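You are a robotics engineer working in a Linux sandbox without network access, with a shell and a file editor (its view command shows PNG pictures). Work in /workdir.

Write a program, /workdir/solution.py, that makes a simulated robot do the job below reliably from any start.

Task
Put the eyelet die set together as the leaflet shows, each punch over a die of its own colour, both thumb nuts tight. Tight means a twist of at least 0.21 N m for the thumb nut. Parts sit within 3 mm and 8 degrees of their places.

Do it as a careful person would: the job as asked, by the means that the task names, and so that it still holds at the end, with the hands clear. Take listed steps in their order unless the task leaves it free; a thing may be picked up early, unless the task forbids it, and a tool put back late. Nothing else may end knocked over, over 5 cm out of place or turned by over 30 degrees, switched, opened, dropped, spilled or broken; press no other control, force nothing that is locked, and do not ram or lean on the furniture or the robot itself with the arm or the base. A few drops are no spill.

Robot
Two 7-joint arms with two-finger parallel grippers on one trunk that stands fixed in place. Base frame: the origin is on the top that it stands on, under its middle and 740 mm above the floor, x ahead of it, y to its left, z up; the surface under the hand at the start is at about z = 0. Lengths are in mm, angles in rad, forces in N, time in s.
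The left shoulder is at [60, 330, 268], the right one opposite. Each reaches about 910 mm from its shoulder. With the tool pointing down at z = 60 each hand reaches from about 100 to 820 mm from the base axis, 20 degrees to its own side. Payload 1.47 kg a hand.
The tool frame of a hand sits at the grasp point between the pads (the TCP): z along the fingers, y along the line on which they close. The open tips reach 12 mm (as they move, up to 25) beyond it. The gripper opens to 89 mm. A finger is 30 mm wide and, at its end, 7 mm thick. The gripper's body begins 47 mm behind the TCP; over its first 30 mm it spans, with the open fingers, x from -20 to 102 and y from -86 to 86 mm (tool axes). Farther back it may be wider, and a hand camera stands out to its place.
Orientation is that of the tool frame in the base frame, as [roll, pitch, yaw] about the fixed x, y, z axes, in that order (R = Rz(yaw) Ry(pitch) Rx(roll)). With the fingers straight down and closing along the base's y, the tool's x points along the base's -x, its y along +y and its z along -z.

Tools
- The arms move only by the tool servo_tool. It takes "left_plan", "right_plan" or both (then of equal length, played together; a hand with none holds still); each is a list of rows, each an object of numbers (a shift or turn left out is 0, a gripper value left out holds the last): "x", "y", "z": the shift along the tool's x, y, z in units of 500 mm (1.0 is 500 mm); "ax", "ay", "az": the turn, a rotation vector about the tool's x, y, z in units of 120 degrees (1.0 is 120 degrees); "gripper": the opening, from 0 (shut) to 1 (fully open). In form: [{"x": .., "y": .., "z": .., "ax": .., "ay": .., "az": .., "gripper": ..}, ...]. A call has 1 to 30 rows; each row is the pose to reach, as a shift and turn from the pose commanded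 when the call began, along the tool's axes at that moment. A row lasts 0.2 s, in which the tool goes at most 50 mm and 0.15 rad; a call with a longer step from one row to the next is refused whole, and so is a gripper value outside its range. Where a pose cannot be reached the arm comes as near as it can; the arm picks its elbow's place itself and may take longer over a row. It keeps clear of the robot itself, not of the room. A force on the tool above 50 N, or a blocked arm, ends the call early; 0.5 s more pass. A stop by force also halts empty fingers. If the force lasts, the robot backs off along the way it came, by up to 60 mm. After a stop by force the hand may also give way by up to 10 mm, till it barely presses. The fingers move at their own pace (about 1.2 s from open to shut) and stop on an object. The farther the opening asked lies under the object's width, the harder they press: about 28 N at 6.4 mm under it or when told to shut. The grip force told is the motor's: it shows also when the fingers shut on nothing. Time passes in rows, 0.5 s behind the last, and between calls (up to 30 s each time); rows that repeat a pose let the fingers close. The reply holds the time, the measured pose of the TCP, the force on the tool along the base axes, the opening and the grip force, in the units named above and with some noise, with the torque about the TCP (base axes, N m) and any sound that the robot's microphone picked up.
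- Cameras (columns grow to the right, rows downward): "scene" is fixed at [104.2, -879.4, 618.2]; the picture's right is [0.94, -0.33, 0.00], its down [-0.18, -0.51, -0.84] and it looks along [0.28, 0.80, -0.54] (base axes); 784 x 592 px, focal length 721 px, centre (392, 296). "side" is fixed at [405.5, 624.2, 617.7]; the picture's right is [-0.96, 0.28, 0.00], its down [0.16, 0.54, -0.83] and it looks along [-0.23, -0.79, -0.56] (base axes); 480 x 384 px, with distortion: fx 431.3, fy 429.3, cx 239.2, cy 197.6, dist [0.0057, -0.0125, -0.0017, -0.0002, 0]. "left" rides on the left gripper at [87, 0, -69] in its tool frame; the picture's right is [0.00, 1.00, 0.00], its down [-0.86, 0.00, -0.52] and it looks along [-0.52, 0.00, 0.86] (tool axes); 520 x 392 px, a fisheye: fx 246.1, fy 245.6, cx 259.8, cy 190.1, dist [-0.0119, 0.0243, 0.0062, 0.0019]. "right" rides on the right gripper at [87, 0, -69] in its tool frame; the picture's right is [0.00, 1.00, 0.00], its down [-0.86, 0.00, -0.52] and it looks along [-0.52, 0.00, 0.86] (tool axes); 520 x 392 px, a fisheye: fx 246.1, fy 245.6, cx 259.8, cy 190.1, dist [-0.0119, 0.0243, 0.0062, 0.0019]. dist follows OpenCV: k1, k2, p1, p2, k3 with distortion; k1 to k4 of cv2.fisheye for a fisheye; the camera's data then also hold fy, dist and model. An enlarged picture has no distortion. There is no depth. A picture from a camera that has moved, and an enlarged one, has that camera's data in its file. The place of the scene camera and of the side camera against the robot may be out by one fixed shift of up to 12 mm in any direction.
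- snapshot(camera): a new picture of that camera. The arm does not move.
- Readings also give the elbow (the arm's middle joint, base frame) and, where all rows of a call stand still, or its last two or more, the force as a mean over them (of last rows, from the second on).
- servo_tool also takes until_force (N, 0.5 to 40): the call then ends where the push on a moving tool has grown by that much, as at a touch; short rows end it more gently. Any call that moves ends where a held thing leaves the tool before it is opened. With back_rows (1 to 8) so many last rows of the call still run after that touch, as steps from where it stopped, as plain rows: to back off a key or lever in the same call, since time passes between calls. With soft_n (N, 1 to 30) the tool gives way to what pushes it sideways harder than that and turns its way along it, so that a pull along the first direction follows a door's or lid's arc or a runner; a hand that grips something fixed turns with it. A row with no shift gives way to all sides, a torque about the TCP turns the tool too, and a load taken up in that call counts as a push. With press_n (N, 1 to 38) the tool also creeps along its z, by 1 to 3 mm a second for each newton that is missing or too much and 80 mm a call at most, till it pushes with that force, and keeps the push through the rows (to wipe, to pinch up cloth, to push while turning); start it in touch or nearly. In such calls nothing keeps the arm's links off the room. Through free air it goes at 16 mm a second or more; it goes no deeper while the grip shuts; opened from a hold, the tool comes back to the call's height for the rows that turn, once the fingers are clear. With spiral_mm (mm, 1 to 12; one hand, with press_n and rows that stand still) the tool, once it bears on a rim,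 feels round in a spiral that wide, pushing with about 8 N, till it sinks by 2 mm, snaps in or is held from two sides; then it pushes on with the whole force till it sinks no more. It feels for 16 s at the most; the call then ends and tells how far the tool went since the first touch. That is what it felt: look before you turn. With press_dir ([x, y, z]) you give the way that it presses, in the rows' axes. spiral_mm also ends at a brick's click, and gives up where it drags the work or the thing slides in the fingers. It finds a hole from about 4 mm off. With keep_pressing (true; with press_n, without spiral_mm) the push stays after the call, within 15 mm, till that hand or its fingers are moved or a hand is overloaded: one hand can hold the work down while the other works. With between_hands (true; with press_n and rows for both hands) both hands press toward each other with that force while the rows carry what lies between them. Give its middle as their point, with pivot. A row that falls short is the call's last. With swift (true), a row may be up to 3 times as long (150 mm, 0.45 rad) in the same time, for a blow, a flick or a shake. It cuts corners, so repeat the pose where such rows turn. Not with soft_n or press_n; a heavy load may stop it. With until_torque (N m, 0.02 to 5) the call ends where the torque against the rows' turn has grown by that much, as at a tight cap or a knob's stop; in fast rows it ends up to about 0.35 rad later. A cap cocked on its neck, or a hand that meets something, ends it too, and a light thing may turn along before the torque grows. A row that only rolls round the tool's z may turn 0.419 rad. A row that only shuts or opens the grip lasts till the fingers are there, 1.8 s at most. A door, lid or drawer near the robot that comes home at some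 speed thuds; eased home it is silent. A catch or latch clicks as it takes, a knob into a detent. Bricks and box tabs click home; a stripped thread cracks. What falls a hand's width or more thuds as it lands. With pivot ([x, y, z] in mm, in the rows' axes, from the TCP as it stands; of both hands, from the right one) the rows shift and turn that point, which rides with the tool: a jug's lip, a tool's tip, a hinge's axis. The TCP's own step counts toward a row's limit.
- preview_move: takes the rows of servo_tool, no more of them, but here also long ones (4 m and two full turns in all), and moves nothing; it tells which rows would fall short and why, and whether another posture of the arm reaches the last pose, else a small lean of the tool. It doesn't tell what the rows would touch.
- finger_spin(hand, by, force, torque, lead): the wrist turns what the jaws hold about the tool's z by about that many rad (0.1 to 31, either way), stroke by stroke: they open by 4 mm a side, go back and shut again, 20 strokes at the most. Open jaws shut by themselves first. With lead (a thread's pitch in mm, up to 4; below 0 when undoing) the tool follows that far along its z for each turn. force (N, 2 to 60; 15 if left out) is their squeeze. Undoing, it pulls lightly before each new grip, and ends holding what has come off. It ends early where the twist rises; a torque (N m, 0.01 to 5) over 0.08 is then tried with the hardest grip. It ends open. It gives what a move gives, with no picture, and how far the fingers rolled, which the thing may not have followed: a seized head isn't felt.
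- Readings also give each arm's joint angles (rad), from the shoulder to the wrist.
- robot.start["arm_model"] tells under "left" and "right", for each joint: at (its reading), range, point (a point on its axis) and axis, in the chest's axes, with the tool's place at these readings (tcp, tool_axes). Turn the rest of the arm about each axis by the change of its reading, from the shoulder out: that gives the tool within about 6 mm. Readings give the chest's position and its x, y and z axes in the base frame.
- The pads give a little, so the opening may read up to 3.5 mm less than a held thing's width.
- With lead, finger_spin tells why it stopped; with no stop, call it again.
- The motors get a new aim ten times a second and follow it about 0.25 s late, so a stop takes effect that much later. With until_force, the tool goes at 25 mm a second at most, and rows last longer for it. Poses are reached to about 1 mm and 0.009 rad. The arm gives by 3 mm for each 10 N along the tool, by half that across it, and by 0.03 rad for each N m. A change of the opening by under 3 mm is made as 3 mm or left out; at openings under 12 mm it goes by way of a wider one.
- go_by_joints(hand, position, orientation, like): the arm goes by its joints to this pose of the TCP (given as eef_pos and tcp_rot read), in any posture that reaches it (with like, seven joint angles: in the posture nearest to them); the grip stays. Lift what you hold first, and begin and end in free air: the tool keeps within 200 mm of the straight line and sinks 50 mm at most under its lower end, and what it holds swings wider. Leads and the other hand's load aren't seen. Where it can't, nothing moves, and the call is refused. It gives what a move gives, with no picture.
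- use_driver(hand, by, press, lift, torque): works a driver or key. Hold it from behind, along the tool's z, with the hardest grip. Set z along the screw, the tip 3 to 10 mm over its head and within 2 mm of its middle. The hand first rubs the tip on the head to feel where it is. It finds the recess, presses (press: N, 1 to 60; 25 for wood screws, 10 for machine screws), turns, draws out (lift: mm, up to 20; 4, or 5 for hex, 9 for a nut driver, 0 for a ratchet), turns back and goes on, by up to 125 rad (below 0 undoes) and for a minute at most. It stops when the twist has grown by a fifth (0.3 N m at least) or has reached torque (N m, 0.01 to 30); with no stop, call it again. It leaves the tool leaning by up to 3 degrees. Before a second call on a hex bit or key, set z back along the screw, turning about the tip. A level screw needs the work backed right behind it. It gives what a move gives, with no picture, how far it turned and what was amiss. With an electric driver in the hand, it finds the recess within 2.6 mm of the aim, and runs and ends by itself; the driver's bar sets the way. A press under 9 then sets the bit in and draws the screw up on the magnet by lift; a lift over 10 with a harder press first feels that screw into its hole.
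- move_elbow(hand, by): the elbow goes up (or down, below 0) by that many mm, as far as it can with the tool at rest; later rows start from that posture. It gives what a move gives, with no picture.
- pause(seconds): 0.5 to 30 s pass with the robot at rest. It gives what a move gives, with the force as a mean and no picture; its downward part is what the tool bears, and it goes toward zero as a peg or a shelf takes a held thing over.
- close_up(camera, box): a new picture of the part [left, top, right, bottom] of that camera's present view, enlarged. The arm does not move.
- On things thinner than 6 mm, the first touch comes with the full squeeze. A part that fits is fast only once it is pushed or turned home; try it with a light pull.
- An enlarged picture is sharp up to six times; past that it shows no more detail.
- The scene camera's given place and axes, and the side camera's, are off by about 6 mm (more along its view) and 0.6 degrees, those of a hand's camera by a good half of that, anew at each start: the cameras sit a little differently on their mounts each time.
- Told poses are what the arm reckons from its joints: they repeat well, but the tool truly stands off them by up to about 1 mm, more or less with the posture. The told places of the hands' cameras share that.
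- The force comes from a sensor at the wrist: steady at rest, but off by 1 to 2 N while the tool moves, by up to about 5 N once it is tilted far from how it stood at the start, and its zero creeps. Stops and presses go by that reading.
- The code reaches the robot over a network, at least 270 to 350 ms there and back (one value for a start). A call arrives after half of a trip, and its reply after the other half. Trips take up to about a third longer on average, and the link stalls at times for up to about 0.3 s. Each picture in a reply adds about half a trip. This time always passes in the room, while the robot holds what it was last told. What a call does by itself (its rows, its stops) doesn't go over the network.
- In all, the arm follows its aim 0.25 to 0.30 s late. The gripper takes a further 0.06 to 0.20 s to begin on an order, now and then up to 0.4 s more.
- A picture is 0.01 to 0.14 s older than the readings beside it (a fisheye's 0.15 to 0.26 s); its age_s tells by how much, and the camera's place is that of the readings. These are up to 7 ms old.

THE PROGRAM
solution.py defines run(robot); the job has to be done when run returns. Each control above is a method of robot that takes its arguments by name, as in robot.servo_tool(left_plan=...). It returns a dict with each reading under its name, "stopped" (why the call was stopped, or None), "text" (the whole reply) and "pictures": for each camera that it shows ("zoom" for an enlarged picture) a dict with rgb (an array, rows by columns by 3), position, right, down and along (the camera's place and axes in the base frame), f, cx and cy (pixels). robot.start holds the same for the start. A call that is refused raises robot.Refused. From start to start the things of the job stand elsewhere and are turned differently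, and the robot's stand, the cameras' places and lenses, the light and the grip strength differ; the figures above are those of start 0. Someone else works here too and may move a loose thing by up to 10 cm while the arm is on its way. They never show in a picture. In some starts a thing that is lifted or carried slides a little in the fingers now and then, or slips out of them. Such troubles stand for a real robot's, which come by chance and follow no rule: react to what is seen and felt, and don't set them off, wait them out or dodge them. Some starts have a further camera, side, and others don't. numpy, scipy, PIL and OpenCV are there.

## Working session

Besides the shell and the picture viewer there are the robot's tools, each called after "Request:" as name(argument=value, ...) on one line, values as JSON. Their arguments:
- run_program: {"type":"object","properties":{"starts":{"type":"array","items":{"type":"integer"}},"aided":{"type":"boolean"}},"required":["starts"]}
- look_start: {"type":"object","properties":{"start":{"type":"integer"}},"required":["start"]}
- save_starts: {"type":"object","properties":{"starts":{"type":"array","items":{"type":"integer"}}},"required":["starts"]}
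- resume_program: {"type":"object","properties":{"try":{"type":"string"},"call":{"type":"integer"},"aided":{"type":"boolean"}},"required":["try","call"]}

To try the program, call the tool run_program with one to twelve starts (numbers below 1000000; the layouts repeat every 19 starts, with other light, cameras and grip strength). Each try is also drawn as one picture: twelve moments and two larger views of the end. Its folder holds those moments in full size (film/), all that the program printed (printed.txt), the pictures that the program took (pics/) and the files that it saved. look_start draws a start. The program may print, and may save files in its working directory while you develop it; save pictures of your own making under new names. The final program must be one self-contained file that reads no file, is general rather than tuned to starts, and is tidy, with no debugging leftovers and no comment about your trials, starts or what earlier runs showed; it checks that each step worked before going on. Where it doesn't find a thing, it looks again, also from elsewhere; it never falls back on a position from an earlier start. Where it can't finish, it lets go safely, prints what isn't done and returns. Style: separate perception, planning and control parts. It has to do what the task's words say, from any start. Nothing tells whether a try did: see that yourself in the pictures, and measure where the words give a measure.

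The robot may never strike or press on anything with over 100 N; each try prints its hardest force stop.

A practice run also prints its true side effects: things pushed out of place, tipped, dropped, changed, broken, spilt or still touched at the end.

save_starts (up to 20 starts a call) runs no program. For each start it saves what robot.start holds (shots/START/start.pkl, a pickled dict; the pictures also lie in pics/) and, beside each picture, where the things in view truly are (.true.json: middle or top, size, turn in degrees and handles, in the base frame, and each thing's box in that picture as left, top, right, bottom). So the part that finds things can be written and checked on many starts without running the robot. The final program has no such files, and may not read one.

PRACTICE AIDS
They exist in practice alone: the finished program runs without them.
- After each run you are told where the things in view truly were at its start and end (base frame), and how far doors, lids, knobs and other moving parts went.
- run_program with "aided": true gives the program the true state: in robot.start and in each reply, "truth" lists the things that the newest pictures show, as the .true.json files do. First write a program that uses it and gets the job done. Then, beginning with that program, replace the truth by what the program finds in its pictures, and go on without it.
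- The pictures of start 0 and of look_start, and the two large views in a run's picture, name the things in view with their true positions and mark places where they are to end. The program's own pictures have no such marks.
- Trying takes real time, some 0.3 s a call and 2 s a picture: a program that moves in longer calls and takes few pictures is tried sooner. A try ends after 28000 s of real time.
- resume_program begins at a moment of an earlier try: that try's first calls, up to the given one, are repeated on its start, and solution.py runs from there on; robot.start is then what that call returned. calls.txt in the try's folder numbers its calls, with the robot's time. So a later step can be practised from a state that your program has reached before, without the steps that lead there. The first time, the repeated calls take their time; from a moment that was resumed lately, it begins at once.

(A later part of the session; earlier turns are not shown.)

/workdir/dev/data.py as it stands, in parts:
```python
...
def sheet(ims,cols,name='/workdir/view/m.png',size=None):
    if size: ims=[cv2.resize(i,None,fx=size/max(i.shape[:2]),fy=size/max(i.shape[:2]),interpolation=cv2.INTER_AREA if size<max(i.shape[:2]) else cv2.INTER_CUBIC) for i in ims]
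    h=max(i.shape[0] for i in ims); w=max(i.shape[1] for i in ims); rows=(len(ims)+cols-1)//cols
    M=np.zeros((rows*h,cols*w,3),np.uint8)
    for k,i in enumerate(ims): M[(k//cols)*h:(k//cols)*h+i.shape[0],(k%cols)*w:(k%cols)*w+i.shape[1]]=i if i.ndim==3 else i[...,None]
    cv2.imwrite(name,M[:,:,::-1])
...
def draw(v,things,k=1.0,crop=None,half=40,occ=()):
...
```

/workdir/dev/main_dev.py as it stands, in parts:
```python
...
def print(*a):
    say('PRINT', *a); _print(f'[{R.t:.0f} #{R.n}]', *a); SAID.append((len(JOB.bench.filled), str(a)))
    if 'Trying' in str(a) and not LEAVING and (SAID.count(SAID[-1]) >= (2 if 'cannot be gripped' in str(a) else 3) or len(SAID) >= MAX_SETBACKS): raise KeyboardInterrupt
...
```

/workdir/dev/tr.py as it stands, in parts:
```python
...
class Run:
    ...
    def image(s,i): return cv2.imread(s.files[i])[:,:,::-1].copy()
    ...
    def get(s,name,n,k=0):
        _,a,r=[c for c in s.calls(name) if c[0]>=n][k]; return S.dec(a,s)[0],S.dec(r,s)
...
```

```bash
cd /workdir && cat dev/tr.py dev/data.py dev/trace.py dev/main_dev.py dev/t_plan.py dev/lg.sh dev/build.py
```

```text
"""load a traced run"""
from data import *
import time
class Run:
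    def __init__(s,name):
        s.f=glob.glob(f'/workdir/runs/{name}*')[0] if '_' not in name else f'/workdir/runs/{name}'
        s.d=pickle.load(open(s.f+'/rec.pkl','rb')); s.start=s.d['start']; s.log={l[0]:l for l in s.d['log']}
        s.files=sorted(glob.glob(s.f+'/pics/*_zoom.png'),key=lambda p:int(p.split('/')[-1].split('_')[0]))
    def image(s,i): return cv2.imread(s.files[i])[:,:,::-1].copy()
    def calls(s,name): return [(n,a,r) for k,n,a,r in s.d['trace'] if k==name]
    def get(s,name,n,k=0):
        _,a,r=[c for c in s.calls(name) if c[0]>=n][k]; return S.dec(a,s)[0],S.dec(r,s)
    def truth(s,n): return [l for l in s.d['log'] if l[0]<=n and l[1]=='close_up'][-1][3].get('truth',[])
import pickle, glob, cv2, numpy as np, sys
sys.path.insert(0,'/workdir/build')
np.set_printoptions(suppress=True,precision=2,linewidth=200)
def folder(n): return glob.glob(f'/workdir/runs/02[012]_start{n}')[0]
def load(f):
    """record, and its pictures each with the last readings"""
    if isinstance(f,int): f=folder(f)
    d=pickle.load(open(f+'/rec.pkl','rb')); files=sorted(glob.glob(f+'/pics/*_zoom.png'),key=lambda p:int(p.split('/')[-1].split('_')[0])); pics=[]; last=d['start']
    for k,(name,kw,r) in enumerate(d['log']):
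        if not isinstance(r,dict): continue
        if name=='close_up':
            p=dict(r['pictures']['zoom']); p['file']=files[len(pics)] if len(pics)<len(files) else None; p['side']=kw['camera']; p['read']=last; p['call']=k; pics.append(p)
        elif 'right_eef_pos' in r: last=r
    d['pics']=pics
    return d
def rgb(p):
    if 'rgb' not in p: p['rgb']=cv2.imread(p['file'])[:,:,::-1].copy()
    return p
def sheet(ims,cols,name='/workdir/view/m.png',size=None):
    if size: ims=[cv2.resize(i,None,fx=size/max(i.shape[:2]),fy=size/max(i.shape[:2]),interpolation=cv2.INTER_AREA if size<max(i.shape[:2]) else cv2.INTER_CUBIC) for i in ims]
    h=max(i.shape[0] for i in ims); w=max(i.shape[1] for i in ims); rows=(len(ims)+cols-1)//cols
    M=np.zeros((rows*h,cols*w,3),np.uint8)
    for k,i in enumerate(ims): M[(k//cols)*h:(k//cols)*h+i.shape[0],(k%cols)*w:(k%cols)*w+i.shape[1]]=i if i.ndim==3 else i[...,None]
    cv2.imwrite(name,M[:,:,::-1])
import lib as S
def tool_of(p):
    r=p['read']; s=p['side']
    return S.pose(S.Rotation.from_euler('xyz',r[s+'_tcp_rot']).as_matrix(),r[s+'_eef_pos'])
def views_of(d,mounts=None):
    mounts=mounts or dict(left=np.eye(4),right=np.eye(4)); out=[]; cams={s:S.Camera(mounts[s]) for s in mounts}
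    for p,t in zip(d['pics'],d['extra']):
        v=S.View(rgb(p),tool_of(p),cams[p['side']],380 if t[0]=='survey' else 300); v.tag=t[0]; v.side=p['side']; v.rgb=p['rgb']; out.append(v)
    for s in cams: cams[s].balance([v for v in out if v.side==s and v.tag=='survey'])
    return out,mounts
def truth(d,name): return [t for t in d['start']['truth'] if t['name']==name]
def flat(t): return S.shift(t['centre'][0],t['centre'][1],t['foot_top_z'][0])@S.turn(S.Z,np.radians(t['yaw']))
def draw(v,things,k=1.0,crop=None,half=40,occ=()):
    im=v.rgb; off=np.zeros(2)
    if crop is not None:
        c=S.apply(S.inverse(v.camera),crop); u=v.project(c); h=half*v.focal/c[2]; k=k/(2*h); off=u-h
        im=cv2.warpAffine(im,np.array([[k,0,-off[0]*k],[0,k,-off[1]*k]]),(int(round(2*h*k)),)*2,flags=cv2.INTER_CUBIC)
    else: im=cv2.warpAffine(im,np.array([[k,0,0],[0,k,0]],float),tuple(int(x) for x in v.size*k),flags=cv2.INTER_CUBIC)
    for t in things:
        T=S.inverse(v.camera)@t.pose; e=t.shape.outline(S.inverse(T)[:3,3])
        e=e[~S.hidden(occ,v.camera[:3,3],S.apply(t.pose,e[:,:3]),-.4)]
        for u in (v.project(S.apply(T,e[:,:3]))-off)*k:
            if np.abs(u).max()<3000: cv2.circle(im,tuple(int(x) for x in u*16),10,(255,0,255),-1,cv2.LINE_AA,4)
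    return im
def calibrated(n):
    d=load(n); V,M=views_of(d,pickle.load(open('/workdir/build/mounts.pkl','rb'))[n]); return d,V
def ortho(v,x0,x1,y0,y1,z,k=2,T=np.eye(4),step=20):
    """rows: x downward, columns: y rightward"""
    xs=np.arange(x0,x1,1/k); ys=np.arange(y0,y1,1/k); P=S.apply(T,S.grid(xs,ys,[z])).reshape(len(xs),len(ys),3)
    u=v.project(S.apply(S.inverse(v.camera),P)).astype(np.float32); im=cv2.remap(v.rgb,u,None,cv2.INTER_CUBIC)
    for x in range(int(np.ceil(x0/step))*step,int(x1),step):
        r=int((x-x0)*k); cv2.line(im,(0,r),(8,r),(255,255,0)); cv2.putText(im,str(x),(10,r+4),0,.35,(255,255,0))
    for y in range(int(np.ceil(y0/step))*step,int(y1),step):
        c=int((y-y0)*k); cv2.line(im,(c,0),(c,8),(255,255,0)); cv2.putText(im,str(y),(c-10,20),0,.35,(255,255,0))
    return im
def nearest(V,p,n=1,tag='survey'):
    return sorted([v for v in V if v.tag==tag],key=lambda v:S.norm(v.camera[:2,3]-p[:2]))[:n]
# ---- development only: logging, tracing, checkpoints ----
import pickle, time, traceback, base64, zlib, types
np.set_printoptions(suppress=True, precision=2, linewidth=200)
_SHAPES = {s.name: s for s in (*ROUND_PARTS, *PLATES, SHOE, HEEL_BOARD, LEAFLET, RACK, TOOL_BOARD)}
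_ASM = {}
_assembled = assembled
def assembled(seats):
    s = _assembled(seats); _ASM[id(s)] = seats; return s
def enc(o):
    if isinstance(o, Shape): return ('@asm', enc(_ASM[id(o)])) if id(o) in _ASM else ('@shape', o.name)
    if isinstance(o, Seat): return ('@seat', o.shape.name, o.place, o.entry, o.drops)
    if isinstance(o, Thing): return ('@thing', enc(o.shape), o.pose.copy(), o.match, o.tint, o.evidence)
    if isinstance(o, Solid): return ('@solid', o.frame, o.half, o.radius, o.floor)
    if isinstance(o, View): return ('@view', o.index, o.side, o.tool, enc(o.lens), o.focal, o.centre, o.scale)
    if isinstance(o, Camera): return ('@cam', o.mount.copy(), o.grey, o.is_calibrated)
    if isinstance(o, Bench): return ('@bench', enc(o.leaflets), enc(o.boards), enc(o.parts), None if o.shoe is None else o.shoe.copy(), enc(o.filled))
    if isinstance(o, Grip): return ('@grip', enc(o.shape), o.held, o.width, o.cost, o.fits_seat)
    if isinstance(o, Arm): return ('@arm', o.side, o.pose, o.joints, o.gap, enc(o.grip), list(o.troubles), enc(o.camera))
    if isinstance(o, Visit): return ('@visit', o.way, o.gap, o.drop, o.cost)
    if isinstance(o, Transfer): return ('@transfer', enc(o.grip), enc(o.pick), o.cost, o.rest)
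    if isinstance(o, np.ndarray): return o.copy()
    if isinstance(o, (list, tuple)): return type(o)(enc(x) for x in o)
    if isinstance(o, dict): return {k: enc(v) for k, v in o.items()}
    if isinstance(o, (int, float, str, bool, type(None), np.generic)): return o
    return ('@other', type(o).__name__)
def dec(o, ctx=None):
    d = lambda x: dec(x, ctx)
    if isinstance(o, tuple) and o and isinstance(o[0], str) and o[0][:1] == '@':
        k, a = o[0], o[1:]
        if k == '@asm': return assembled(d(a[0]))
        if k == '@shape': return _SHAPES[a[0]]
        if k == '@seat':
            same = [s for s in itertools.chain(*STEPS) if s.shape.name == a[0] and tuple(s.place) == tuple(a[1])]
            return same[0] if same else Seat(_SHAPES[a[0]], *a[1:])
        if k == '@thing': return Thing(d(a[0]), a[1].copy(), *a[2:])
        if k == '@solid': return Solid(*a)
        if k == '@cam': return Camera(a[0].copy(), *a[1:])
        if k == '@view':
            v = View.__new__(View); v.index, v.side, v.tool, v.lens, v.focal, v.centre, v.scale = a[0], a[1], a[2], d(a[3]), *a[4:]
            v.image = v.rgb = ctx.image(v.index); v.size = np.array(v.image.shape[1::-1]); return v
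        if k == '@bench':
            b = Bench(); b.leaflets, b.boards, b.parts, b.shoe, b.filled = d(a[0]), d(a[1]), d(a[2]), a[3], d(a[4]); return b
        if k == '@grip': return Grip(d(a[0]), *a[1:])
        if k == '@arm':
            r = Arm.__new__(Arm); r.side, r.pose, r.joints, r.gap, r.grip, r.troubles, r.camera = *a[:4], d(a[4]), list(a[5]), d(a[6])
            r.kinematics = Kinematics(ctx.start, r.side); return r
        if k == '@visit': return Visit(*a)
        if k == '@transfer': return Transfer(d(a[0]), d(a[1]), *a[2:])
        return None
    if isinstance(o, (list, tuple)): return type(o)(d(x) for x in o)
    if isinstance(o, dict): return {k: d(v) for k, v in o.items()}
    return o
class Rec:
    def __init__(s, robot, start, calls):
        s._r, s.start, s.Refused, s.log, s.t, s.n, s.truth, s.npic = robot, start, robot.Refused, [], start.get('t', 0), calls, {}, 0
        s.lines, s.trace, s.points = [], [], []
        s.note(robot.start)
    def note(s, r):
        s.newest = r.get('truth') or []
    def __getattr__(s, name):
        f = getattr(s._r, name)
        def call(**kw):
            s.n += 1
            try: r = f(**kw)
            except s.Refused as e:
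                s.log.append((s.n, name, kw, ('refused', str(e)))); say('REFUSED', name, str(e)[:300]); raise
            c = dict(r); c['pictures'] = {k: {a: b for a, b in v.items() if a != 'rgb'} for k, v in (r.get('pictures') or {}).items()}
            s.log.append((s.n, name, kw, c)); s.t = r.get('t', s.t); s.last = r
            if name == 'close_up': s.npic += 1; s.note(r)
            elif r.get('stopped') or 'sound' in r.get('text', ''):
                side = 'left' if 'left_plan' in kw or kw.get('hand') == 'left' else 'right'
                say('   stop:', str(r.get('stopped'))[:90], np.array(r[side + '_eef_pos']), 'F', r[side + '_ft_force'], 'M', r[side + '_moment'], 'gap', r[side + '_finger_gap'], [l for l in r['text'].splitlines() if 'sound' in l])
            return r
        return call
    def save(s):
        st = dict(s.start); st['pictures'] = {k: {a: b for a, b in v.items() if a != 'rgb'} for k, v in (st.get('pictures') or {}).items()}
        pickle.dump(dict(start=st, log=s.log, trace=s.trace, points=s.points), open('rec.pkl', 'wb'))
        open('log.txt', 'w').write('\n'.join(s.lines) + '\n')
def say(*a): R.lines.append(f"[{R.t:.0f} #{R.n} p{R.npic}] " + ' '.join(str(x) for x in a))
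def tag(t): return 'None' if t is None else f"{t.shape.name}{np.round(t.centre, 1)} tilt{np.degrees(np.arccos(np.clip(t.pose[2, 2], -1, 1))):.1f} m{t.match:.2f} t{t.tint:.2f} e{t.evidence:.0f}" + vs_truth(t)
_NAMES = {'spring': 'die spring', 'collar': 'nylon collar'}
def vs_truth(t):
    c = [x for x in R.newest if x['name'] == _NAMES.get(t.shape.name, t.shape.name)]
    if not c: return ''
    centre = apply(t.pose, [0, 0, 60.25]) if t.shape.name == 'die shoe' else t.centre
    x = min(c, key=lambda x: norm(centre - x['centre']))
    return f" | d{centre - x['centre']} tilt{x.get('tilt')}" + ('' if t.shape.is_round else f" dyaw{(np.degrees(np.arctan2(t.pose[1, 0], t.pose[0, 0])) - x['yaw'] + 180) % 360 - 180:.2f}")
def traced(owner, name, show=None, keep=True, before=None):
    f = owner[name] if isinstance(owner, dict) else getattr(owner, name)
    def g(*a, **k):
        if before: say(before(*a, **k))
        args, n, t0 = enc((a, k)) if keep else None, R.n, time.process_time()
        r = f(*a, **k)
        if keep: R.trace.append((name, n, args, enc(r)))
        if show: say(f'  {name}', show(r, *a, **k), f'({time.process_time() - t0:.0f}s)' * (time.process_time() - t0 > 1.5))
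        return r
    owner.__setitem__(name, g) if isinstance(owner, dict) else setattr(owner, name, g)
def move_text(m):
    if m is None: return 'NONE'
    g = m.grip; lean = np.degrees(np.arctan2(-g.held[0, 2], -g.held[2, 2]))
    return f"c{m.cost:.0f} lean{lean:.0f} held{g.held[:3, 3]} w{g.width} g{g.cost:.0f} p{m.pick.cost:.0f} way{len(m.pick.way)} gap+{m.pick.gap - g.width:.0f}" + ('' if m.rest is None else f' REST{m.rest[:3, 3]} tilt{np.degrees(np.arccos(np.clip(m.rest[2, 2], -1, 1))):.0f}')
def hand_text(r, part, view, *a):
    rel = lambda t: apply(inverse(view.tool), t.centre)
    return tag(r) + f' moved{rel(r) - rel(part)} rot{np.degrees(norm(np.cross(r.pose[:3, 2], part.pose[:3, 2]))):.1f}'
def instrument():
    G = globals(); view = Arm.view
    def view2(self, *a, **k):
        v = view(self, *a, **k); v.index, v.side = R.npic - 1, self.side; return v
    Arm.view = view2
    traced(Bench, 'find_die_set', lambda r, b, *a: tag(b.die_set) if r else r)
    traced(Bench, 'take_stock', lambda r, b, *a: f'{len(b.leaflets)} leaflets {[x.shape.name for x in b.boards]} ' + ' '.join(f'{p.shape.name}:{p.evidence:.0f}' for p in b.parts))
    traced(Bench, 'inspect', lambda r, *a: tag(r))
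    traced(Bench, 'update')
    traced(G, 'calibrate', lambda r, *a: tag(r))
    traced(G, 'fit_die_set', lambda r, d, *a: tag(r) + f' moved{r.pose[:3, 3] - d.pose[:3, 3]}')
    traced(G, 'fit_in_hand', hand_text)
    traced(G, 'fit_at_seat', lambda r, d, seat, *a: tag(r) + f' at{(inverse(d.pose @ seat.pose) @ r.pose)[:3, 3]}')
    traced(G, 'plan_move', lambda r, arm, *a: arm.side + ' ' + move_text(r))
    traced(G, 'plan_stroke', None, False)
    for name in EXTRA_TRACES:
        if name in G: traced(G, name, lambda r, *a, **k: tag(r) if isinstance(r, Thing) else str(r)[:200])
    traced(Job, 'fill', keep=False, before=lambda j, seat: f'FILL {seat.shape.name} {seat.place[0]}')
    traced(Worker, 'tighten', keep=False, before=lambda j, seat: f'TIGHTEN {seat.place[0]}')
    traced(Job, 'survey', keep=False, before=lambda j: 'SURVEY')
    traced(Worker, 'look_around', keep=False, before=lambda w, p: f'look_around {p}')
    traced(Worker, 'insert', lambda r, w, seat, place, drop: f'drop {drop} at{(inverse(place) @ w.arm.pose @ w.arm.grip.held)[:3, 3]} F{w.arm.force}', keep=False)
    traced(Worker, 'run_nut', keep=False, before=lambda j, seat, c: f'RUN DOWN {seat.place[0]}')
    traced(Worker, 'feel_nut', lambda r, w, *a: f'{r:.2f}', keep=False)
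    traced(Arm, 'screw', lambda r, arm, angle, step, **k: f'{angle:.2f} {r} j7 {arm.joints[6]:.2f} Mz {arm.moment[2]} gap{arm.gap}', keep=False)
    traced(Arm, 'swing', lambda r, *a: r, keep=False)
    recover = Worker.recover
    def recover2(w):
        R.points.append((R.n, R.t, enc(dict(bench=w.bench, arms=w.arms, side=w.arm.side, way_back=w.way_back, disturbed=w.disturbed, surveys=JOB.surveys, tight=list(JOB.tight)))))
        R.save(); return recover(w)
    Worker.recover = recover2
EXTRA_TRACES = []
_print = print
SAID = []
def print(*a):
    say('PRINT', *a); _print(f'[{R.t:.0f} #{R.n}]', *a); SAID.append((len(JOB.bench.filled), str(a)))
    if 'Trying' in str(a) and not LEAVING and (SAID.count(SAID[-1]) >= (2 if 'cannot be gripped' in str(a) else 3) or len(SAID) >= MAX_SETBACKS): raise KeyboardInterrupt
LEAVING = False
_Job = Job
def run(robot):
    global R, JOB, T0
    T0 = time.time()
    state = RESUME and pickle.loads(zlib.decompress(base64.b64decode(RESUME)))
    start = dict(robot.start)
    if state:
        start = {**state['start'], **{k: v for k, v in start.items() if k != 'pictures'}}
        for side in ('left', 'right'): start['pictures'][side]['rgb'] = np.zeros((392, 520, 3), np.uint8)
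    R = Rec(robot, start, state['n'] if state else 0); instrument()
    JOB = job = Job(R)
    if state:
        s = dec(state['state'], R); w = job.worker
        w.bench = job.bench = s['bench']; w.way_back, w.disturbed, job.surveys, job.tight = s['way_back'], s['disturbed'], s['surveys'], set(s['tight'])
        for arm, old in zip(w.arms, s['arms']):
            arm.grip, arm.troubles, arm.camera = old.grip, old.troubles, old.camera
            if arm.side == s['side']: w.arm = arm
        survey = job.survey
        def skip(): job.survey = survey; return True
        if job.bench.shoe is not None: job.survey = skip
    if STOP_AFTER is not None: globals()['STEPS_ALL'] = STEPS
    fill = job.fill
    def fill2(seat):
        if STOP_AFTER is not None and len(job.bench.filled) >= STOP_AFTER or R.t > TIME_LIMIT: raise KeyboardInterrupt
        return fill(seat)
    job.fill = fill2
    try:
        job.work()
    except KeyboardInterrupt: print('dev stop')
    except Exception: say(traceback.format_exc()); _print(traceback.format_exc()[-350:])
    globals()['LEAVING'] = True
    try:
        job.worker.disturbed.clear(); job.persist(job.leave)
        _print('filled', len(job.bench.filled), 'tight', len(job.tight), 't', R.t, 'calls', R.n, 'cpu', round(time.process_time()), 'real', round(time.time() - T0))
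    except Exception: say(traceback.format_exc()); _print(traceback.format_exc()[-350:])
    R.save()
from t_small import *
import types
def bench_for(n):
    d=load(n); L=large(n); B=S.Bench()
    B.leaflets=[t for t in L if t.shape is S.LEAFLET]; B.boards=[t for t in L if t.shape.colour=='wood']
    B.shoe=[t for t in L if t.shape is S.SHOE][0].pose; B.parts=[t for t in L if t.shape in S.PLATES]
    F=[S.Thing(SH[a],p,m,t,e) for a,p,m,t,e in pickle.load(open(f'/workdir/build/small{n}.pkl','rb'))]
    import os
    if os.path.exists(f'/workdir/build/close{n}.pkl'):
        B.parts+=[S.Thing(SH[r[4]],r[5],r[6],r[7],r[8]) for r in pickle.load(open(f'/workdir/build/close{n}.pkl','rb'))]
    else:
        for t in small_truth(d): B.parts.append(min(F,key=lambda f:S.norm(f.centre-t['centre'])))
        B.parts+=sorted([f for f in F if f.shape is S.NUT and f.centre[1]<B.border],key=lambda f:-f.evidence)[:2]
    arms=[]
    for s in('right','left'):
        k=S.Kinematics(d['start'],s); a=types.SimpleNamespace(kinematics=k,troubles=[],side=s,joints=k.rest); arms.append(a)
    return B,arms
def desc(m):
    g=m.grip; lean=np.degrees(np.arctan2(-g.held[0,2],-g.held[2,2]))
    return f"c{m.cost:.0f} lean{lean:.0f} g{g.cost:.0f} p{m.pick.cost:.0f} way{len(m.pick.way)} gap+{m.pick.gap-g.width:.0f}"+('' if m.rest is None else f' REST tilt{np.degrees(np.arccos(m.rest[2,2])):.0f}')
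def run_plan(B,arms,out):
    J=S.Job.__new__(S.Job); J.bench=B; J.worker=types.SimpleNamespace(arms=arms,arm=arms[0])
    for seat in S.SEATS:
        P=B.candidates(seat); t0=time.time()
        if not P: out.append(f'  missing {seat.shape.name}'); B.filled+=(seat,); continue
        p,a,m=J.choose(P,seat,arms) or (P[0],None,None); dt=time.time()-t0
        if m is None or m.cost>19 or dt>12 or m.rest is not None: out.append(f"  {seat.shape.name}{seat.place[0]} at({p.centre[0]:.0f},{p.centre[1]:.0f}) tilt{tilt(p):.0f}: {(a.side[0]+' '+desc(m)) if m else 'NONE'} {dt:.0f}s")
        B.forget(p); B.filled+=(seat,)
if __name__=='__main__':
  for n in map(int,sys.argv[1:]):
    B,arms=bench_for(n); T0=time.time(); out=[]; run_plan(B,arms,out)
    print(n,f'{time.time()-T0:.0f}s',*out,sep='\n')
#!/bin/bash
# lg.sh RUN [from] [to]: the log, with the nut steps on one line
grep -v "  swing\|screw -" /workdir/runs/$1/log.txt | awk -F'[# ]' -v a=${2:-0} -v b=${3:-99999} '$3>=a && $3<=b' | awk '/screw 0.0[56]/{printf "%s ", $10; s=1; next} {if(s)print ""; s=0; print}' | cut -c1-${W:-200}
"""build.py lib | build.py final | build.py dev [stop=N] [limit=T] [resume=RUNFOLDER:CALL]"""
import sys,glob,pickle,zlib,base64
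parts=[open(f).read().strip('\n') for f in sorted(glob.glob('/workdir/src/*.py'))]
lib='\n\n\n'.join(parts)+'\n'
open('/workdir/build/lib.py','w').write(lib+open('/workdir/dev/trace.py').read())
mode=sys.argv[1]; opt=dict(a.split('=') for a in sys.argv[2:])
if mode=='lib': sys.exit()
out=lib
if mode=='dev':
    blob=None
    if 'resume' in opt:
        f,n=opt['resume'].split(':'); d=pickle.load(open(f'/workdir/runs/{f}/rec.pkl','rb'))
        p=[p for p in d['points'] if p[0]<=int(n)][-1]; print('resume at call',p[0],'t',p[1])
        st={k:v for k,v in d['start'].items() if k not in('truth','text')}
        blob=base64.b64encode(zlib.compress(pickle.dumps(dict(start=st,n=p[0],state=p[2])))).decode()
    out+='\n\n'+open('/workdir/dev/trace.py').read()+open('/workdir/dev/main_dev.py').read()
    out+=f"STOP_AFTER={opt.get('stop')}\nTIME_LIMIT={opt.get('limit',4000)}\nRESUME={blob!r}\nMAX_SETBACKS={opt.get('setbacks',12)}\n"
open('/workdir/solution.py','w').write(out)
compile(out,'solution.py','exec')
print(len(out.splitlines()),'lines')
```

```bash
cd /workdir && cat src/31_fit.py src/30_view.py; W=220 bash dev/lg.sh 032_start0 485 530; echo; W=220 bash dev/lg.sh 032_start2 240 262
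```

```text
def crowding(places, pieces):
    """For each piece of edge in a picture, given in mm: how many of them run along there."""
    ways, headings = places[:, None] - places, unit(pieces)
    along = dot(ways, headings)
    nearness = np.exp(-0.5 * (along ** 2 / 1.5 ** 2 + (dot(ways, ways) - along ** 2) / 0.8 ** 2))
    return np.maximum(1, (nearness * (headings @ headings.T) ** 4) @ norm(pieces) / 3.8)


def edge_errors(thing, view, occluders, reach, pivot):
    """How far the thing's edges lie from the picture's.

    Returns the errors in mm, their weights, the edges' seen lengths, and the errors' slopes
    against a twist of the thing about the pivot and against a twist of the camera.
    """
    to_camera = inverse(view.camera) @ thing.pose
    edges = thing.shape.outline(inverse(to_camera)[:3, 3])
    edges = edges[view.shows(view.project(apply(to_camera, edges[:, :3])))]
    edges = edges[~hidden(occluders, view.eye, apply(thing.pose, edges[:, :3]), -0.4)]
    if not len(edges):
        return np.zeros(0), np.zeros(0), np.zeros(0), np.zeros((0, 12))
    points = apply(to_camera, edges[:, :3])
    pixels, scale = view.project(points), view.focal / points[:, 2]
    pieces = view.project(points + rotate(to_camera, edges[:, 3:])) - pixels
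    normals, lengths = unit(pieces[:, ::-1] * [-1, 1]), norm(pieces) / scale
    if thing.shape.is_round:
        lengths /= crowding(pixels / scale.mean(), pieces / scale.mean())
    offsets, clear = view.nearest_edges(pixels, normals, max(0.8, reach * scale.mean()))
    slope = np.c_[normals, -dot(normals, points[:, :2]) / points[:, 2]]
    to_pivot = inverse(pivot) @ view.camera
    own = rotate(to_pivot, slope)
    slopes = [own, np.cross(apply(to_pivot, points), own), -slope, -np.cross(points, slope)]
    return offsets / scale, clear, lengths, np.hstack(slopes)


def colours_seen(thing, view, occluders):
    points = apply(thing.pose, thing.shape.core)
    pixels = view.pixels(points)
    seen = view.shows(pixels) & ~hidden(occluders, view.eye, points, -0.4)
    return view.colour_at(thing.shape.colour, pixels[seen])


def colour_weight(shape):
    """How many mm of edge one point of the right colour is worth."""
    return (50 if shape.is_round else 300) / len(shape.core)


def refine(thing, views, freedom, occluders, reaches, pivot=None, mount=None):
    """The thing moved onto the edges in the pictures, looking less far for them each time.

    The freedom is how far it may be expected to shift along and turn about the pivot's axes, by
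    default the base's axes at its centre.  A camera mount that is handed in, and that the views
    share, is corrected along with it.
    """
    thing = Thing(thing.shape, thing.pose)
    pivot = pose(position=thing.centre) if pivot is None else pivot
    spread = np.r_[freedom, np.repeat([4.0, 0.008], 3) * (mount is not None)]
    moved = np.zeros(12)
    for reach in reaches:
        measured = [edge_errors(thing, view, occluders, reach, pivot) for view in views]
        errors, clear, lengths, slopes = map(np.concatenate, zip(*measured))
        slopes *= spread
        trust, step = clear * np.minimum(lengths, 2) / (2 * reach) ** 2, np.zeros(12)
        for _ in range(3):
            weighted = slopes.T * trust / (1 + ((errors - slopes @ step) / reach) ** 2) ** 2
            step = np.linalg.solve(weighted @ slopes + np.eye(12), weighted @ errors - moved)
        moved += step
        thing.pose = pivot @ from_twist((step * spread)[:6]) @ inverse(pivot) @ thing.pose
        if mount is not None:
            mount[:] = mount @ from_twist((step * spread)[6:])
    found = clear * np.exp(-0.5 * ((errors - slopes @ step) / (0.1 + reaches[-1])) ** 2)
    thing.match = found @ lengths / max(lengths.sum(), 1e-6)
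    tints = np.concatenate([colours_seen(thing, view, occluders) for view in views])
    thing.tint = tints.mean() if len(tints) else 0.0
    thing.evidence = (found - 0.35) @ lengths + colour_weight(thing.shape) * (tints - 0.5).sum()
    return thing
# ======================================================================================
# Perception
# ======================================================================================

def ramp(values, zero, one):
    return np.clip((values - zero) / (one - zero), 0, 1)


def sample(image, pixels):
    pixels = np.asarray(pixels, np.float32)
    flat = pixels.reshape(-1, pixels.shape[-2], 2)
    values = cv2.remap(image, flat, None, cv2.INTER_LINEAR)
    return values.reshape(pixels.shape[:-1] + image.shape[2:])


def gradients(image, blur):
    smooth = cv2.GaussianBlur(np.sqrt(np.float32(image) + 8) * 24, (0, 0), blur)
    return cv2.Scharr(smooth, -1, 1, 0) / 32, cv2.Scharr(smooth, -1, 0, 1) / 32


def band(values, low, high, soft):
    return ramp(values, low - soft, low) * ramp(values, high + soft, high)


COLOURS = {
    "gold": lambda h, s, v: np.max([band(h, 35, 65, 5) * ramp(s, 0.5, 0.62),
                                    band(h, 47, 72, 5) * ramp(s, 0.08, 0.2),
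                                    0.5 * ramp(v, 1.3, 1.45)], 0),
    "red": lambda h, s, v: band(h, -8, 10, 6) * ramp(s, 0.2, 0.38),
    "green": lambda h, s, v: band(h, 118, 136, 10) * ramp(s, 0.15, 0.27),
    "blue": lambda h, s, v: band(h, 212, 228, 10) * ramp(s, 0.2, 0.33),
    "slate": lambda h, s, v: band(h, 182, 210, 14) * band(s, 0.085, 0.25, 0.05),
    "wood": lambda h, s, v: band(h, 26, 38, 7) * band(s, 0.26, 0.5, 0.1),
    "paper": lambda h, s, v: ramp(s, 0.22, 0.14) * ramp(v, 1.0, 1.25),
    "white": lambda h, s, v: ramp(s, 0.22, 0.12) * ramp(v, 0.7, 1.15),
    "black": lambda h, s, v: ramp(s, 0.22, 0.12) * ramp(v, 1.0, 0.72),
    "silver": lambda h, s, v: 0.6 * ramp(s, 0.26, 0.14),
}


@dataclass
class Camera:
    """What is learnt of a hand's camera: how it sits on its mount and how it shows the table."""

    mount: np.ndarray = field(default_factory=lambda: np.eye(4))
    grey: np.ndarray = None
    is_calibrated: bool = False

    def balance(self, views):
        pixels = np.vstack([view.image[::8, ::8].reshape(-1, 3) for view in views]) + 1.0
        self.grey = np.ones(3)
        for tolerance in (0.2, 0.08):
            ratios = pixels / self.grey
            neutral = np.ptp(ratios, axis=1) < tolerance * ratios.max(1)
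            self.grey = np.median(pixels[neutral], axis=0)


class View:
    """An enlarged picture of a hand's camera, and the pose of the tool when it was taken."""

    def __init__(self, picture, tool, camera, distance):
        self.tool, self.lens = tool, camera
        self.focal, self.centre = picture["f"], np.array([picture["cx"], picture["cy"]]) - 0.5
        self.image = np.asarray(picture["rgb"], np.uint8)
        self.size = np.array(self.image.shape[1::-1])
        self.scale = self.focal / distance

    @property
    def camera(self):
        return self.tool @ CAMERA @ self.lens.mount

    @property
    def eye(self):
        return self.camera[:3, 3]

    def pixels(self, points):
        return self.project(apply(inverse(self.camera), points))

    def on_level(self, pixels, z):
        """Where the rays of the pixels meet the level z."""
        rays = np.c_[(pixels - self.centre) / self.focal, np.ones(len(pixels))]
        rays = rotate(self.camera, rays)
        return self.eye + rays * (z - self.eye[2]) / np.minimum(rays[:, 2:], -0.05)

    def tones(self):
        smooth = cv2.GaussianBlur(np.float32(self.image), (0, 0), max(0.8, 0.5 * self.scale))
        tones = cv2.cvtColor(np.float32(smooth / self.lens.grey), cv2.COLOR_RGB2HSV)
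        tones[..., 0] = (tones[..., 0] + 30) % 360 - 30
        return tones

    def colour_at(self, name, pixels):
        columns, rows = np.clip(np.round(pixels), 0, self.size - 1).astype(int).T
        return COLOURS[name](*self.tones[rows, columns].T)

    def project(self, local):
        """Pixels of points that are given in the camera's frame."""
        return local[..., :2] / np.maximum(local[..., 2:], 1.0) * self.focal + self.centre

    def shows(self, pixels, border=3):
        return ((pixels > border) & (pixels < self.size - 1 - border)).all(-1)

    def gradients(self):
        return gradients(self.image, 0.9)

    def noise(self):
        return float(np.percentile(norm(np.dstack(self.gradients)[::4, ::4]), 40))

    def nearest_edges(self, pixels, normals, reach):
        """Along each normal: the way to the likeliest edge in pixels, and how clear it is."""
        steps = np.arange(-np.ceil(2 * reach) - 3, np.ceil(2 * reach) + 3.1, 0.5)
        places = pixels[:, None] + steps[:, None] * normals[:, None]
        dx, dy = (sample(gradient, places) for gradient in self.gradients)
        across = norm(dx * normals[:, None, :1] + dy * normals[:, None, 1:])
        aligned = (across / np.maximum(np.hypot(norm(dx), norm(dy)), 1e-6)) ** 6
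        sharp = across - 0.7 * ndimage.minimum_filter1d(across, 13, axis=1)
        clear = (ramp(sharp, 1.2 * self.noise, 2 * self.noise + 4) * aligned)[:, 1:-1]
        left, here, right = across[:, :-2], across[:, 1:-1], across[:, 2:]
        clear *= (here >= left) & (here > right)
        offsets = steps[1:-1] + 0.25 * (left - right) / np.minimum(left - 2 * here + right, -1e-6)
        likely = clear * here ** 0.25 * np.exp(-0.5 * (offsets / reach) ** 2)
        best = np.arange(len(pixels)), likely.argmax(1)
        return np.clip(offsets[best], steps[0], steps[-1]), clear[best]
[1059 #490 p181]   inspect striker plate[ 366.4 -387.4   24.1] tilt0.1 m0.88 t0.99 e1533 | d[ 0.39  0.62 -0.93] tilt0 dyaw-0.08 (3s)
[1059 #490 p181]   plan_move right c2 lean-0 held[ 0.    0.   22.67] w42 g0 p1 way2 gap+14 
[1076 #496 p183]   fit_in_hand striker plate[ 366.4 -388.1   24.4] tilt0.2 m0.83 t1.00 e351 | d[ 0.39 -0.06 -0.64] tilt0 dyaw-179.92 moved[-0.42  0.51  0.07] rot0.2 
[1083 #499 p184]   fit_in_hand striker plate[ 453.8 -139.2  137.4] tilt0.2 m0.82 t0.99 e346 | d[0.78 0.79 0.42] tilt0 dyaw-179.74 moved[ 0.07  0.06 -0.06] rot0.1 
[1085 #501 p185]   fit_die_set die shoe[ 450.6 -139.3   60.4] tilt0.1 m0.44 t0.00 e24 | d[0.56 0.74 0.43] tilt0 dyaw0.46 moved[0.48 0.3  0.18] 
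[1085 #501 p185] PRINT Trying again: the die set is not where it was
[1088 #503 p186]   fit_in_hand striker plate[ 375.  -151.9  136.2] tilt0.3 m0.86 t1.00 e364 | d[ 0.    1.08 -0.84] tilt0 dyaw-179.67 moved[-0.11  0.    0.16] rot0.1 
[1104 #508 p186] look_around [ 450.13 -139.63   60.25]
[1117 #516 p190] FILL striker plate 0
[1117 #516 p190]   plan_move right NONE 
[1117 #516 p190]   plan_move left NONE 
[1117 #516 p190]   plan_move right NONE 
[1117 #516 p190]   plan_move left NONE 
[1117 #516 p190]   plan_move right NONE 
[1117 #516 p190]   plan_move left NONE 
[1141 #523 p193]   inspect striker plate[245.7 -80.4   3.4] tilt2.1 m0.88 t0.00 e1445 | d[-0.3   0.6  -0.58] tilt0 dyaw-179.53 
[1141 #523 p193]   plan_move right NONE 
[1141 #523 p193]   plan_move right NONE 
[1141 #523 p193]   plan_move right NONE 
[1141 #523 p193] PRINT Trying again: the striker plate cannot be gripped where it lies
[1141 #523 p193] FILL striker plate 0
[1141 #523 p193]   plan_move right NONE 
[1141 #523 p193]   plan_move left NONE 
[1141 #523 p193]   plan_move right NONE 
[1141 #523 p193]   plan_move left NONE 
[1141 #523 p193]   plan_move right NONE 
[1141 #523 p193]   plan_move left NONE 
[1156 #529 p196]   inspect striker plate[245.8 -80.5   4. ] tilt2.0 m0.89 t0.00 e1459 | d[-0.17  0.46  0.04] tilt0 dyaw0.43 
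[1156 #529 p196]   plan_move right NONE 
[1156 #529 p196]   plan_move right NONE 
[1156 #529 p196]   plan_move right NONE 
[1156 #529 p196] PRINT Trying again: the striker plate cannot be gripped where it lies
[1156 #529 p196] PRINT dev stop

[579 #241 p91]   inspect spring[290.6 215.2  20.5] tilt91.5 m0.64 t0.98 e211 | d[-0.41 -0.84 -1.48] tilt89 (6s)
[579 #241 p91]   plan_move right c14 lean-60 held[-27.68   0.    34.82] w27.0 g5 p3 way2 gap+8 
[602 #247 p93]   fit_in_hand spring[291.5 216.2  21.5] tilt89.9 m0.76 t0.99 e94 | d[ 0.5   0.23 -0.5 ] tilt90 moved[-0.79 -0.14 -0.67] rot1.9 
[616 #251 p94]   fit_in_hand spring[  69.7 -133.6  153.2] tilt0.4 m0.93 t0.94 e122 | d[-0.26 -0.64 -0.83] tilt180 moved[ 0.14 -0.05 -0.19] rot0.1 
[616 #252 p95]   fit_die_set die shoe[ 137.7 -165.8   59.9] tilt0.0 m0.34 t0.29 e-25 | d[-0.32 -0.81 -0.08] tilt0 dyaw-0.56 moved[-0.29 -0.3  -0.33] 
[616 #252 p95] PRINT Trying again: the die set is not where it was
[619 #254 p96]   fit_in_hand spring[  70.  -133.4  153.6] tilt0.3 m0.92 t0.95 e121 | d[-0.03 -0.37 -0.4 ] tilt180 moved[ 0.03  0.03 -0.03] rot0.0 
[635 #259 p96] look_around [ 137.93 -165.54   60.25]
```

```bash
cd /workdir && python3 dev/build.py lib && cd dev && cat > /tmp/v1.py <<'E'
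from tr import *
ims=[]
for run,n in (('032_start0',501),('032_start2',252)):
    R=Run(run); a,r=R.get('fit_die_set',n)
    v=a[1][0]; v.rgb=R.image(v.index); print(v.size,r.match,r.evidence)
    ims+= [cv2.resize(v.rgb,(600,600)), cv2.resize(draw(v,[r],occ=a[2]+S.TRUNK),(600,600))]
sheet(ims,2)
E
PYTHONPATH=. python3 /tmp/v1.py
```

```text
Traceback (most recent call last):
  File "/tmp/v1.py", line 1, in <module>
    from tr import *
  File "/workdir/dev/tr.py", line 2, in <module>
    from data import *
  File "/workdir/dev/data.py", line 1, in <module>
    import pickle, glob, cv2, numpy as np, sys
ModuleNotFoundError: No module named 'cv2'
```

```bash
cd /workdir/dev && echo $PYTHONPATH; cp /tmp/v1.py v1.py && python3 v1.py
```

```text
[520 520] 0.44420030101085634 23.917587687015327
[520 520] 0.3441128512036824 -25.154824732543737
```

View /workdir/view/m.png

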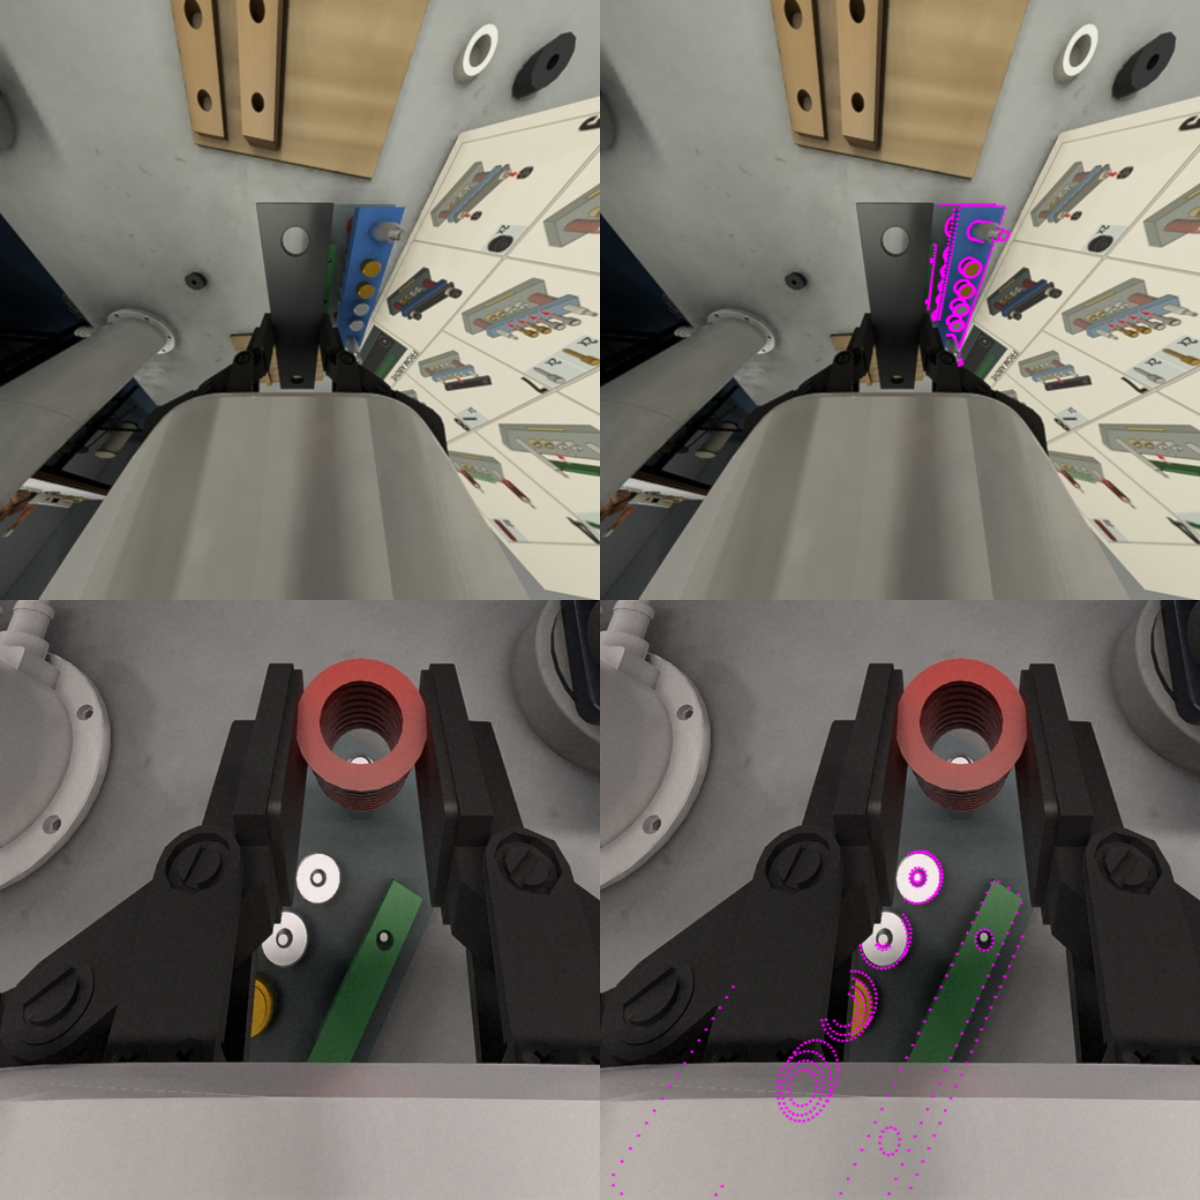

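```bash
cd /workdir/dev && cat > v1.py <<'E'
from tr import *
for run in ('032_start0','032_start2','032_start18','032_start4'):
    R=Run(run)
    for n,name,kw,r in R.d['log']:
        if name=='close_up':
            p=r['pictures']['zoom']; b=np.array(kw['box']); w=b[2]-b[0]
            exp=520/2/np.tan(w/2/246)
            if p['f']<0.72*exp: print(run,n,b,round(p['f']),round(exp),round(p['cx']),round(p['cy']))
R=Run('032_start0'); print(R.log[501][3]['text'][:900])
E
python3 v1.py
```

```text
032_start0 313 [237.    50.91 494.   307.92] 304 452 35 287
032_start0 319 [233.59  51.81 492.51 310.72] 303 448 41 282
032_start0 357 [196.43   0.   324.11 127.68] 702 979 258 702
032_start0 407 [194.24   0.   322.06 127.82] 700 978 266 701
032_start0 501 [230.41  54.88 513.08 337.55] 121 402 260 260
032_start2 369 [  9.81   0.   287.56 277.75] 191 411 410 410
032_start2 375 [  0.55   3.45 286.86 289.75] 183 395 393 393
032_start2 546 [230.35  55.64 512.64 337.92] 167 402 162 162
032_start2 552 [231.3   56.73 510.55 335.98] 168 408 160 160
032_start2 577 [158.28  13.66 478.21 333.59] 240 342 140 297
032_start2 581 [160.37  20.97 480.3  340.9 ] 239 342 139 281
032_start2 634 [160.11  93.52 458.59 392.  ] 263 375 148 142
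032_start2 638 [159.79  91.02 460.77 392.  ] 259 371 147 145
032_start2 682 [ 49.72  69.53 357.06 376.88] 255 361 381 185
032_start2 781 [ 50.25  70.66 358.83 379.24] 253 359 379 181
032_start2 796 [ 49.47  71.6  356.39 378.51] 254 361 382 180
032_start2 871 [ 50.51  71.03 358.17 378.69] 254 360 379 181
032_start18 397 [233.33  50.47 490.5  307.64] 308 451 41 288
032_start18 403 [233.25  50.13 494.81 311.68] 297 442 41 283
032_start18 473 [194.93   0.   323.03 128.11] 700 976 263 700
032_start18 569 [231.73  60.7  511.19 340.15] 170 407 156 156
032_start18 575 [232.14  60.87 515.03 343.76] 169 401 157 157
032_start18 632 [ 54.69   0.   374.62 319.93] 246 342 357 327
032_start18 636 [ 48.57   0.   368.5  319.93] 241 342 369 328
0.49 times; it has an f, cx and cy of its own
```

```bash
cd /workdir && W=260 bash dev/lg.sh 032_start18 700 1200 | grep -v "fit_die" | cut -c1-330 | head -70; cd dev; cat > v1.py <<'E'
from tr import *
R=Run('032_start18')
for n in range(560,580):
    l=R.log[n]
    if l[1]!='close_up': print(n,l[3]['right_ft_force'],l[3]['left_ft_force'],l[3]['right_finger_gap'])
E
python3 v1.py
```

```text
[1621 #700 p253]   insert drop -2 at[-0.36 -0.29  0.7 ] F[-1.2  1.8  4.7] 
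[1642 #709 p255]   fit_at_seat thumb nut[ 270.  -132.5  120.9] tilt0.2 m0.78 t0.93 e166 at[-0.19 -0.06  0.2 ] 
[1642 #709 p255] RUN DOWN -75
[1661 #716 p256]    stop: stopped in row 5 (left hand): the force on the tool changed by as much as was asked; the c [270.8  16.8 155.6] F [0.3, 0.1, 1.6] M [0.0, 0.05, 0.04] gap 13.2 []
[1664 #718 p256]   feel_nut 8.29 
[1672 #721 p256]   screw 4.58 False j7 -2.25 Mz 0.07 gap29.2 
[1684 #726 p256]   screw 4.58 False j7 -2.26 Mz 0.05 gap29.6 
[1696 #731 p256]   screw 4.58 False j7 -2.26 Mz 0.07 gap29.6 
[1708 #736 p256]   screw 4.58 False j7 -2.28 Mz 0.06 gap28.8 
[1720 #741 p256]   screw 4.58 False j7 -2.28 Mz 0.04 gap29.2 
[1732 #746 p256]   screw 4.58 False j7 -2.30 Mz 0.05 gap29.2 
[1744 #751 p256]   screw 4.58 False j7 -2.31 Mz 0.05 gap29.6 
[1758 #756 p256]   screw 4.58 False j7 -2.32 Mz 0.1 gap28.8 
[1770 #762 p256]    stop: stopped in row 8 (left hand): the force on the tool changed by as much as was asked; the c [270.9  17.  148.3] F [0.4, 0.2, 1.7] M [0.0, 0.07, 0.02] gap 13.2 []
[1773 #764 p256]   feel_nut 0.99 
[1773 #764 p256] RUN DOWN 75
[1783 #770 p257]    stop: stopped in row 6 (left hand): the force on the tool changed by as much as was asked; the c [ 269.8 -131.7  155.3] F [0.1, 0.4, 2.7] M [0.04, 0.02, 0.03] gap 13.2 []
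[1786 #772 p257]   feel_nut 6.98 
[1793 #775 p257]   screw 4.26 False j7 -1.50 Mz 0.05 gap28.8 
[1804 #780 p257]   screw 4.26 False j7 -1.50 Mz 0.07 gap28.8 
[1819 #785 p257]   screw 4.26 False j7 -1.49 Mz 0.07 gap28.8 
[1828 #790 p257]    stop: stopped in row 3 (left hand): the torque grew by the amount asked; the commanded pose is n [ 269.8 -132.9  136.3] F [2.1, -0.5, 1.1] M [0.05, 0.07, -0.04] gap 28.8 []
[1828 #790 p257]   screw 4.26 True j7 2.34 Mz -0.04 gap28.8 
[1833 #794 p257] RUN DOWN -75
[1843 #800 p258]    stop: stopped in row 8 (left hand): the force on the tool changed by as much as was asked; the c [270.6  18.4 148. ] F [-0.3, 0.3, 2.0] M [0.02, 0.04, 0.03] gap 13.2 []
[1846 #802 p258]   feel_nut -0.00 
[1851 #805 p258]    stop: stopped in row 2 (left hand): the torque grew by the amount asked; the commanded pose is n [270.4  18.3 135.6] F [-0.3, -0.4, 1.2] M [0.01, 0.0, -0.02] gap 29.6 []
[1851 #805 p258]   screw 3.77 True j7 2.20 Mz -0.02 gap29.6 
[1856 #809 p258] TIGHTEN -75
0.24 0.21 0.18 0.15 0.12 0.09 0.02 0.16 0.36 0.33 0.28 0.22 0.2 0.17 0.14 0.11 0.07 0.01 0.33 
[1897 #841 p259] TIGHTEN 75
0.1 0.09 0.05 0.15 0.1 0.1 0.12 0.09 0.11 0.12 0.1 0.1 0.1 0.1 0.1 0.09 0.09 0.09 0.09 0.17 0.11 0.1 0.1 0.17 0.11 0.14 0.12 0.13 0.18 0.13 0.12 0.12 0.18 0.12 0.15 0.11 0.17 0.11 0.14 0.1 0.12 0.11 0.13 0.13 0.18 0.12 0.14 0.13 0.1 0.09 0.1 0.1 0.09 0.05 0.13
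[2111 #1021 p260] PRINT Trying again: the nut does not come tight
[2113 #1022 p260] TIGHTEN 75
0.13 0.1 0.11 0.08 0.06 0.1 0.18 0.17 0.21 0.16 0.15 0.2 0.27 0.17 0.19 0.19 0.19 0.17 0.14 0.12 0.12 0.15 0.08 0.07 0.08 0.14 0.16 0.18 0.15 0.18 0.18 0.14 0.15 0.13 0.14 0.1 0.08 0.02 0.12 0.14 0.18 0.15 0.15 0.15 0.12 0.13 0.14 0.1 0.08 0.03 0.05 0.15 0.17 
560 [-0.3, 0.4, -0.2] [0.3, 0.2, 0.7] 24.4
562 [-0.4, 0.5, -0.2] [0.2, -0.2, 1.1] 24.4
563 [-0.3, 0.3, -0.1] [0.3, -0.4, 1.1] 24.4
565 [-0.2, 0.4, 0.0] [0.1, 0.0, -4.0] 24.4
566 [-0.3, 0.4, 0.0] [0.3, -0.4, -4.2] 24.4
568 [-0.2, 0.4, 0.0] [0.2, -0.6, -4.0] 24.4
570 [-0.3, 0.5, -0.2] [0.4, -0.7, -4.3] 24.4
571 [-0.2, 0.6, -0.1] [-0.2, -0.3, -4.1] 24.4
572 [-0.3, 0.5, 0.0] [0.2, 0.1, -4.1] 24.4
574 [-0.3, 0.3, 0.0] [-0.2, 0.0, -4.1] 24.4
576 [-0.1, 0.6, 0.0] [-0.1, -0.3, -4.2] 24.4
577 [-0.4, 0.4, -0.1] [0.2, -0.2, -4.0] 24.4
578 [-0.2, 0.4, -0.1] [-0.1, -0.1, -4.0] 24.4
579 [-0.2, 0.4, 0.0] [0.3, -0.3, -3.7] 24.4
```

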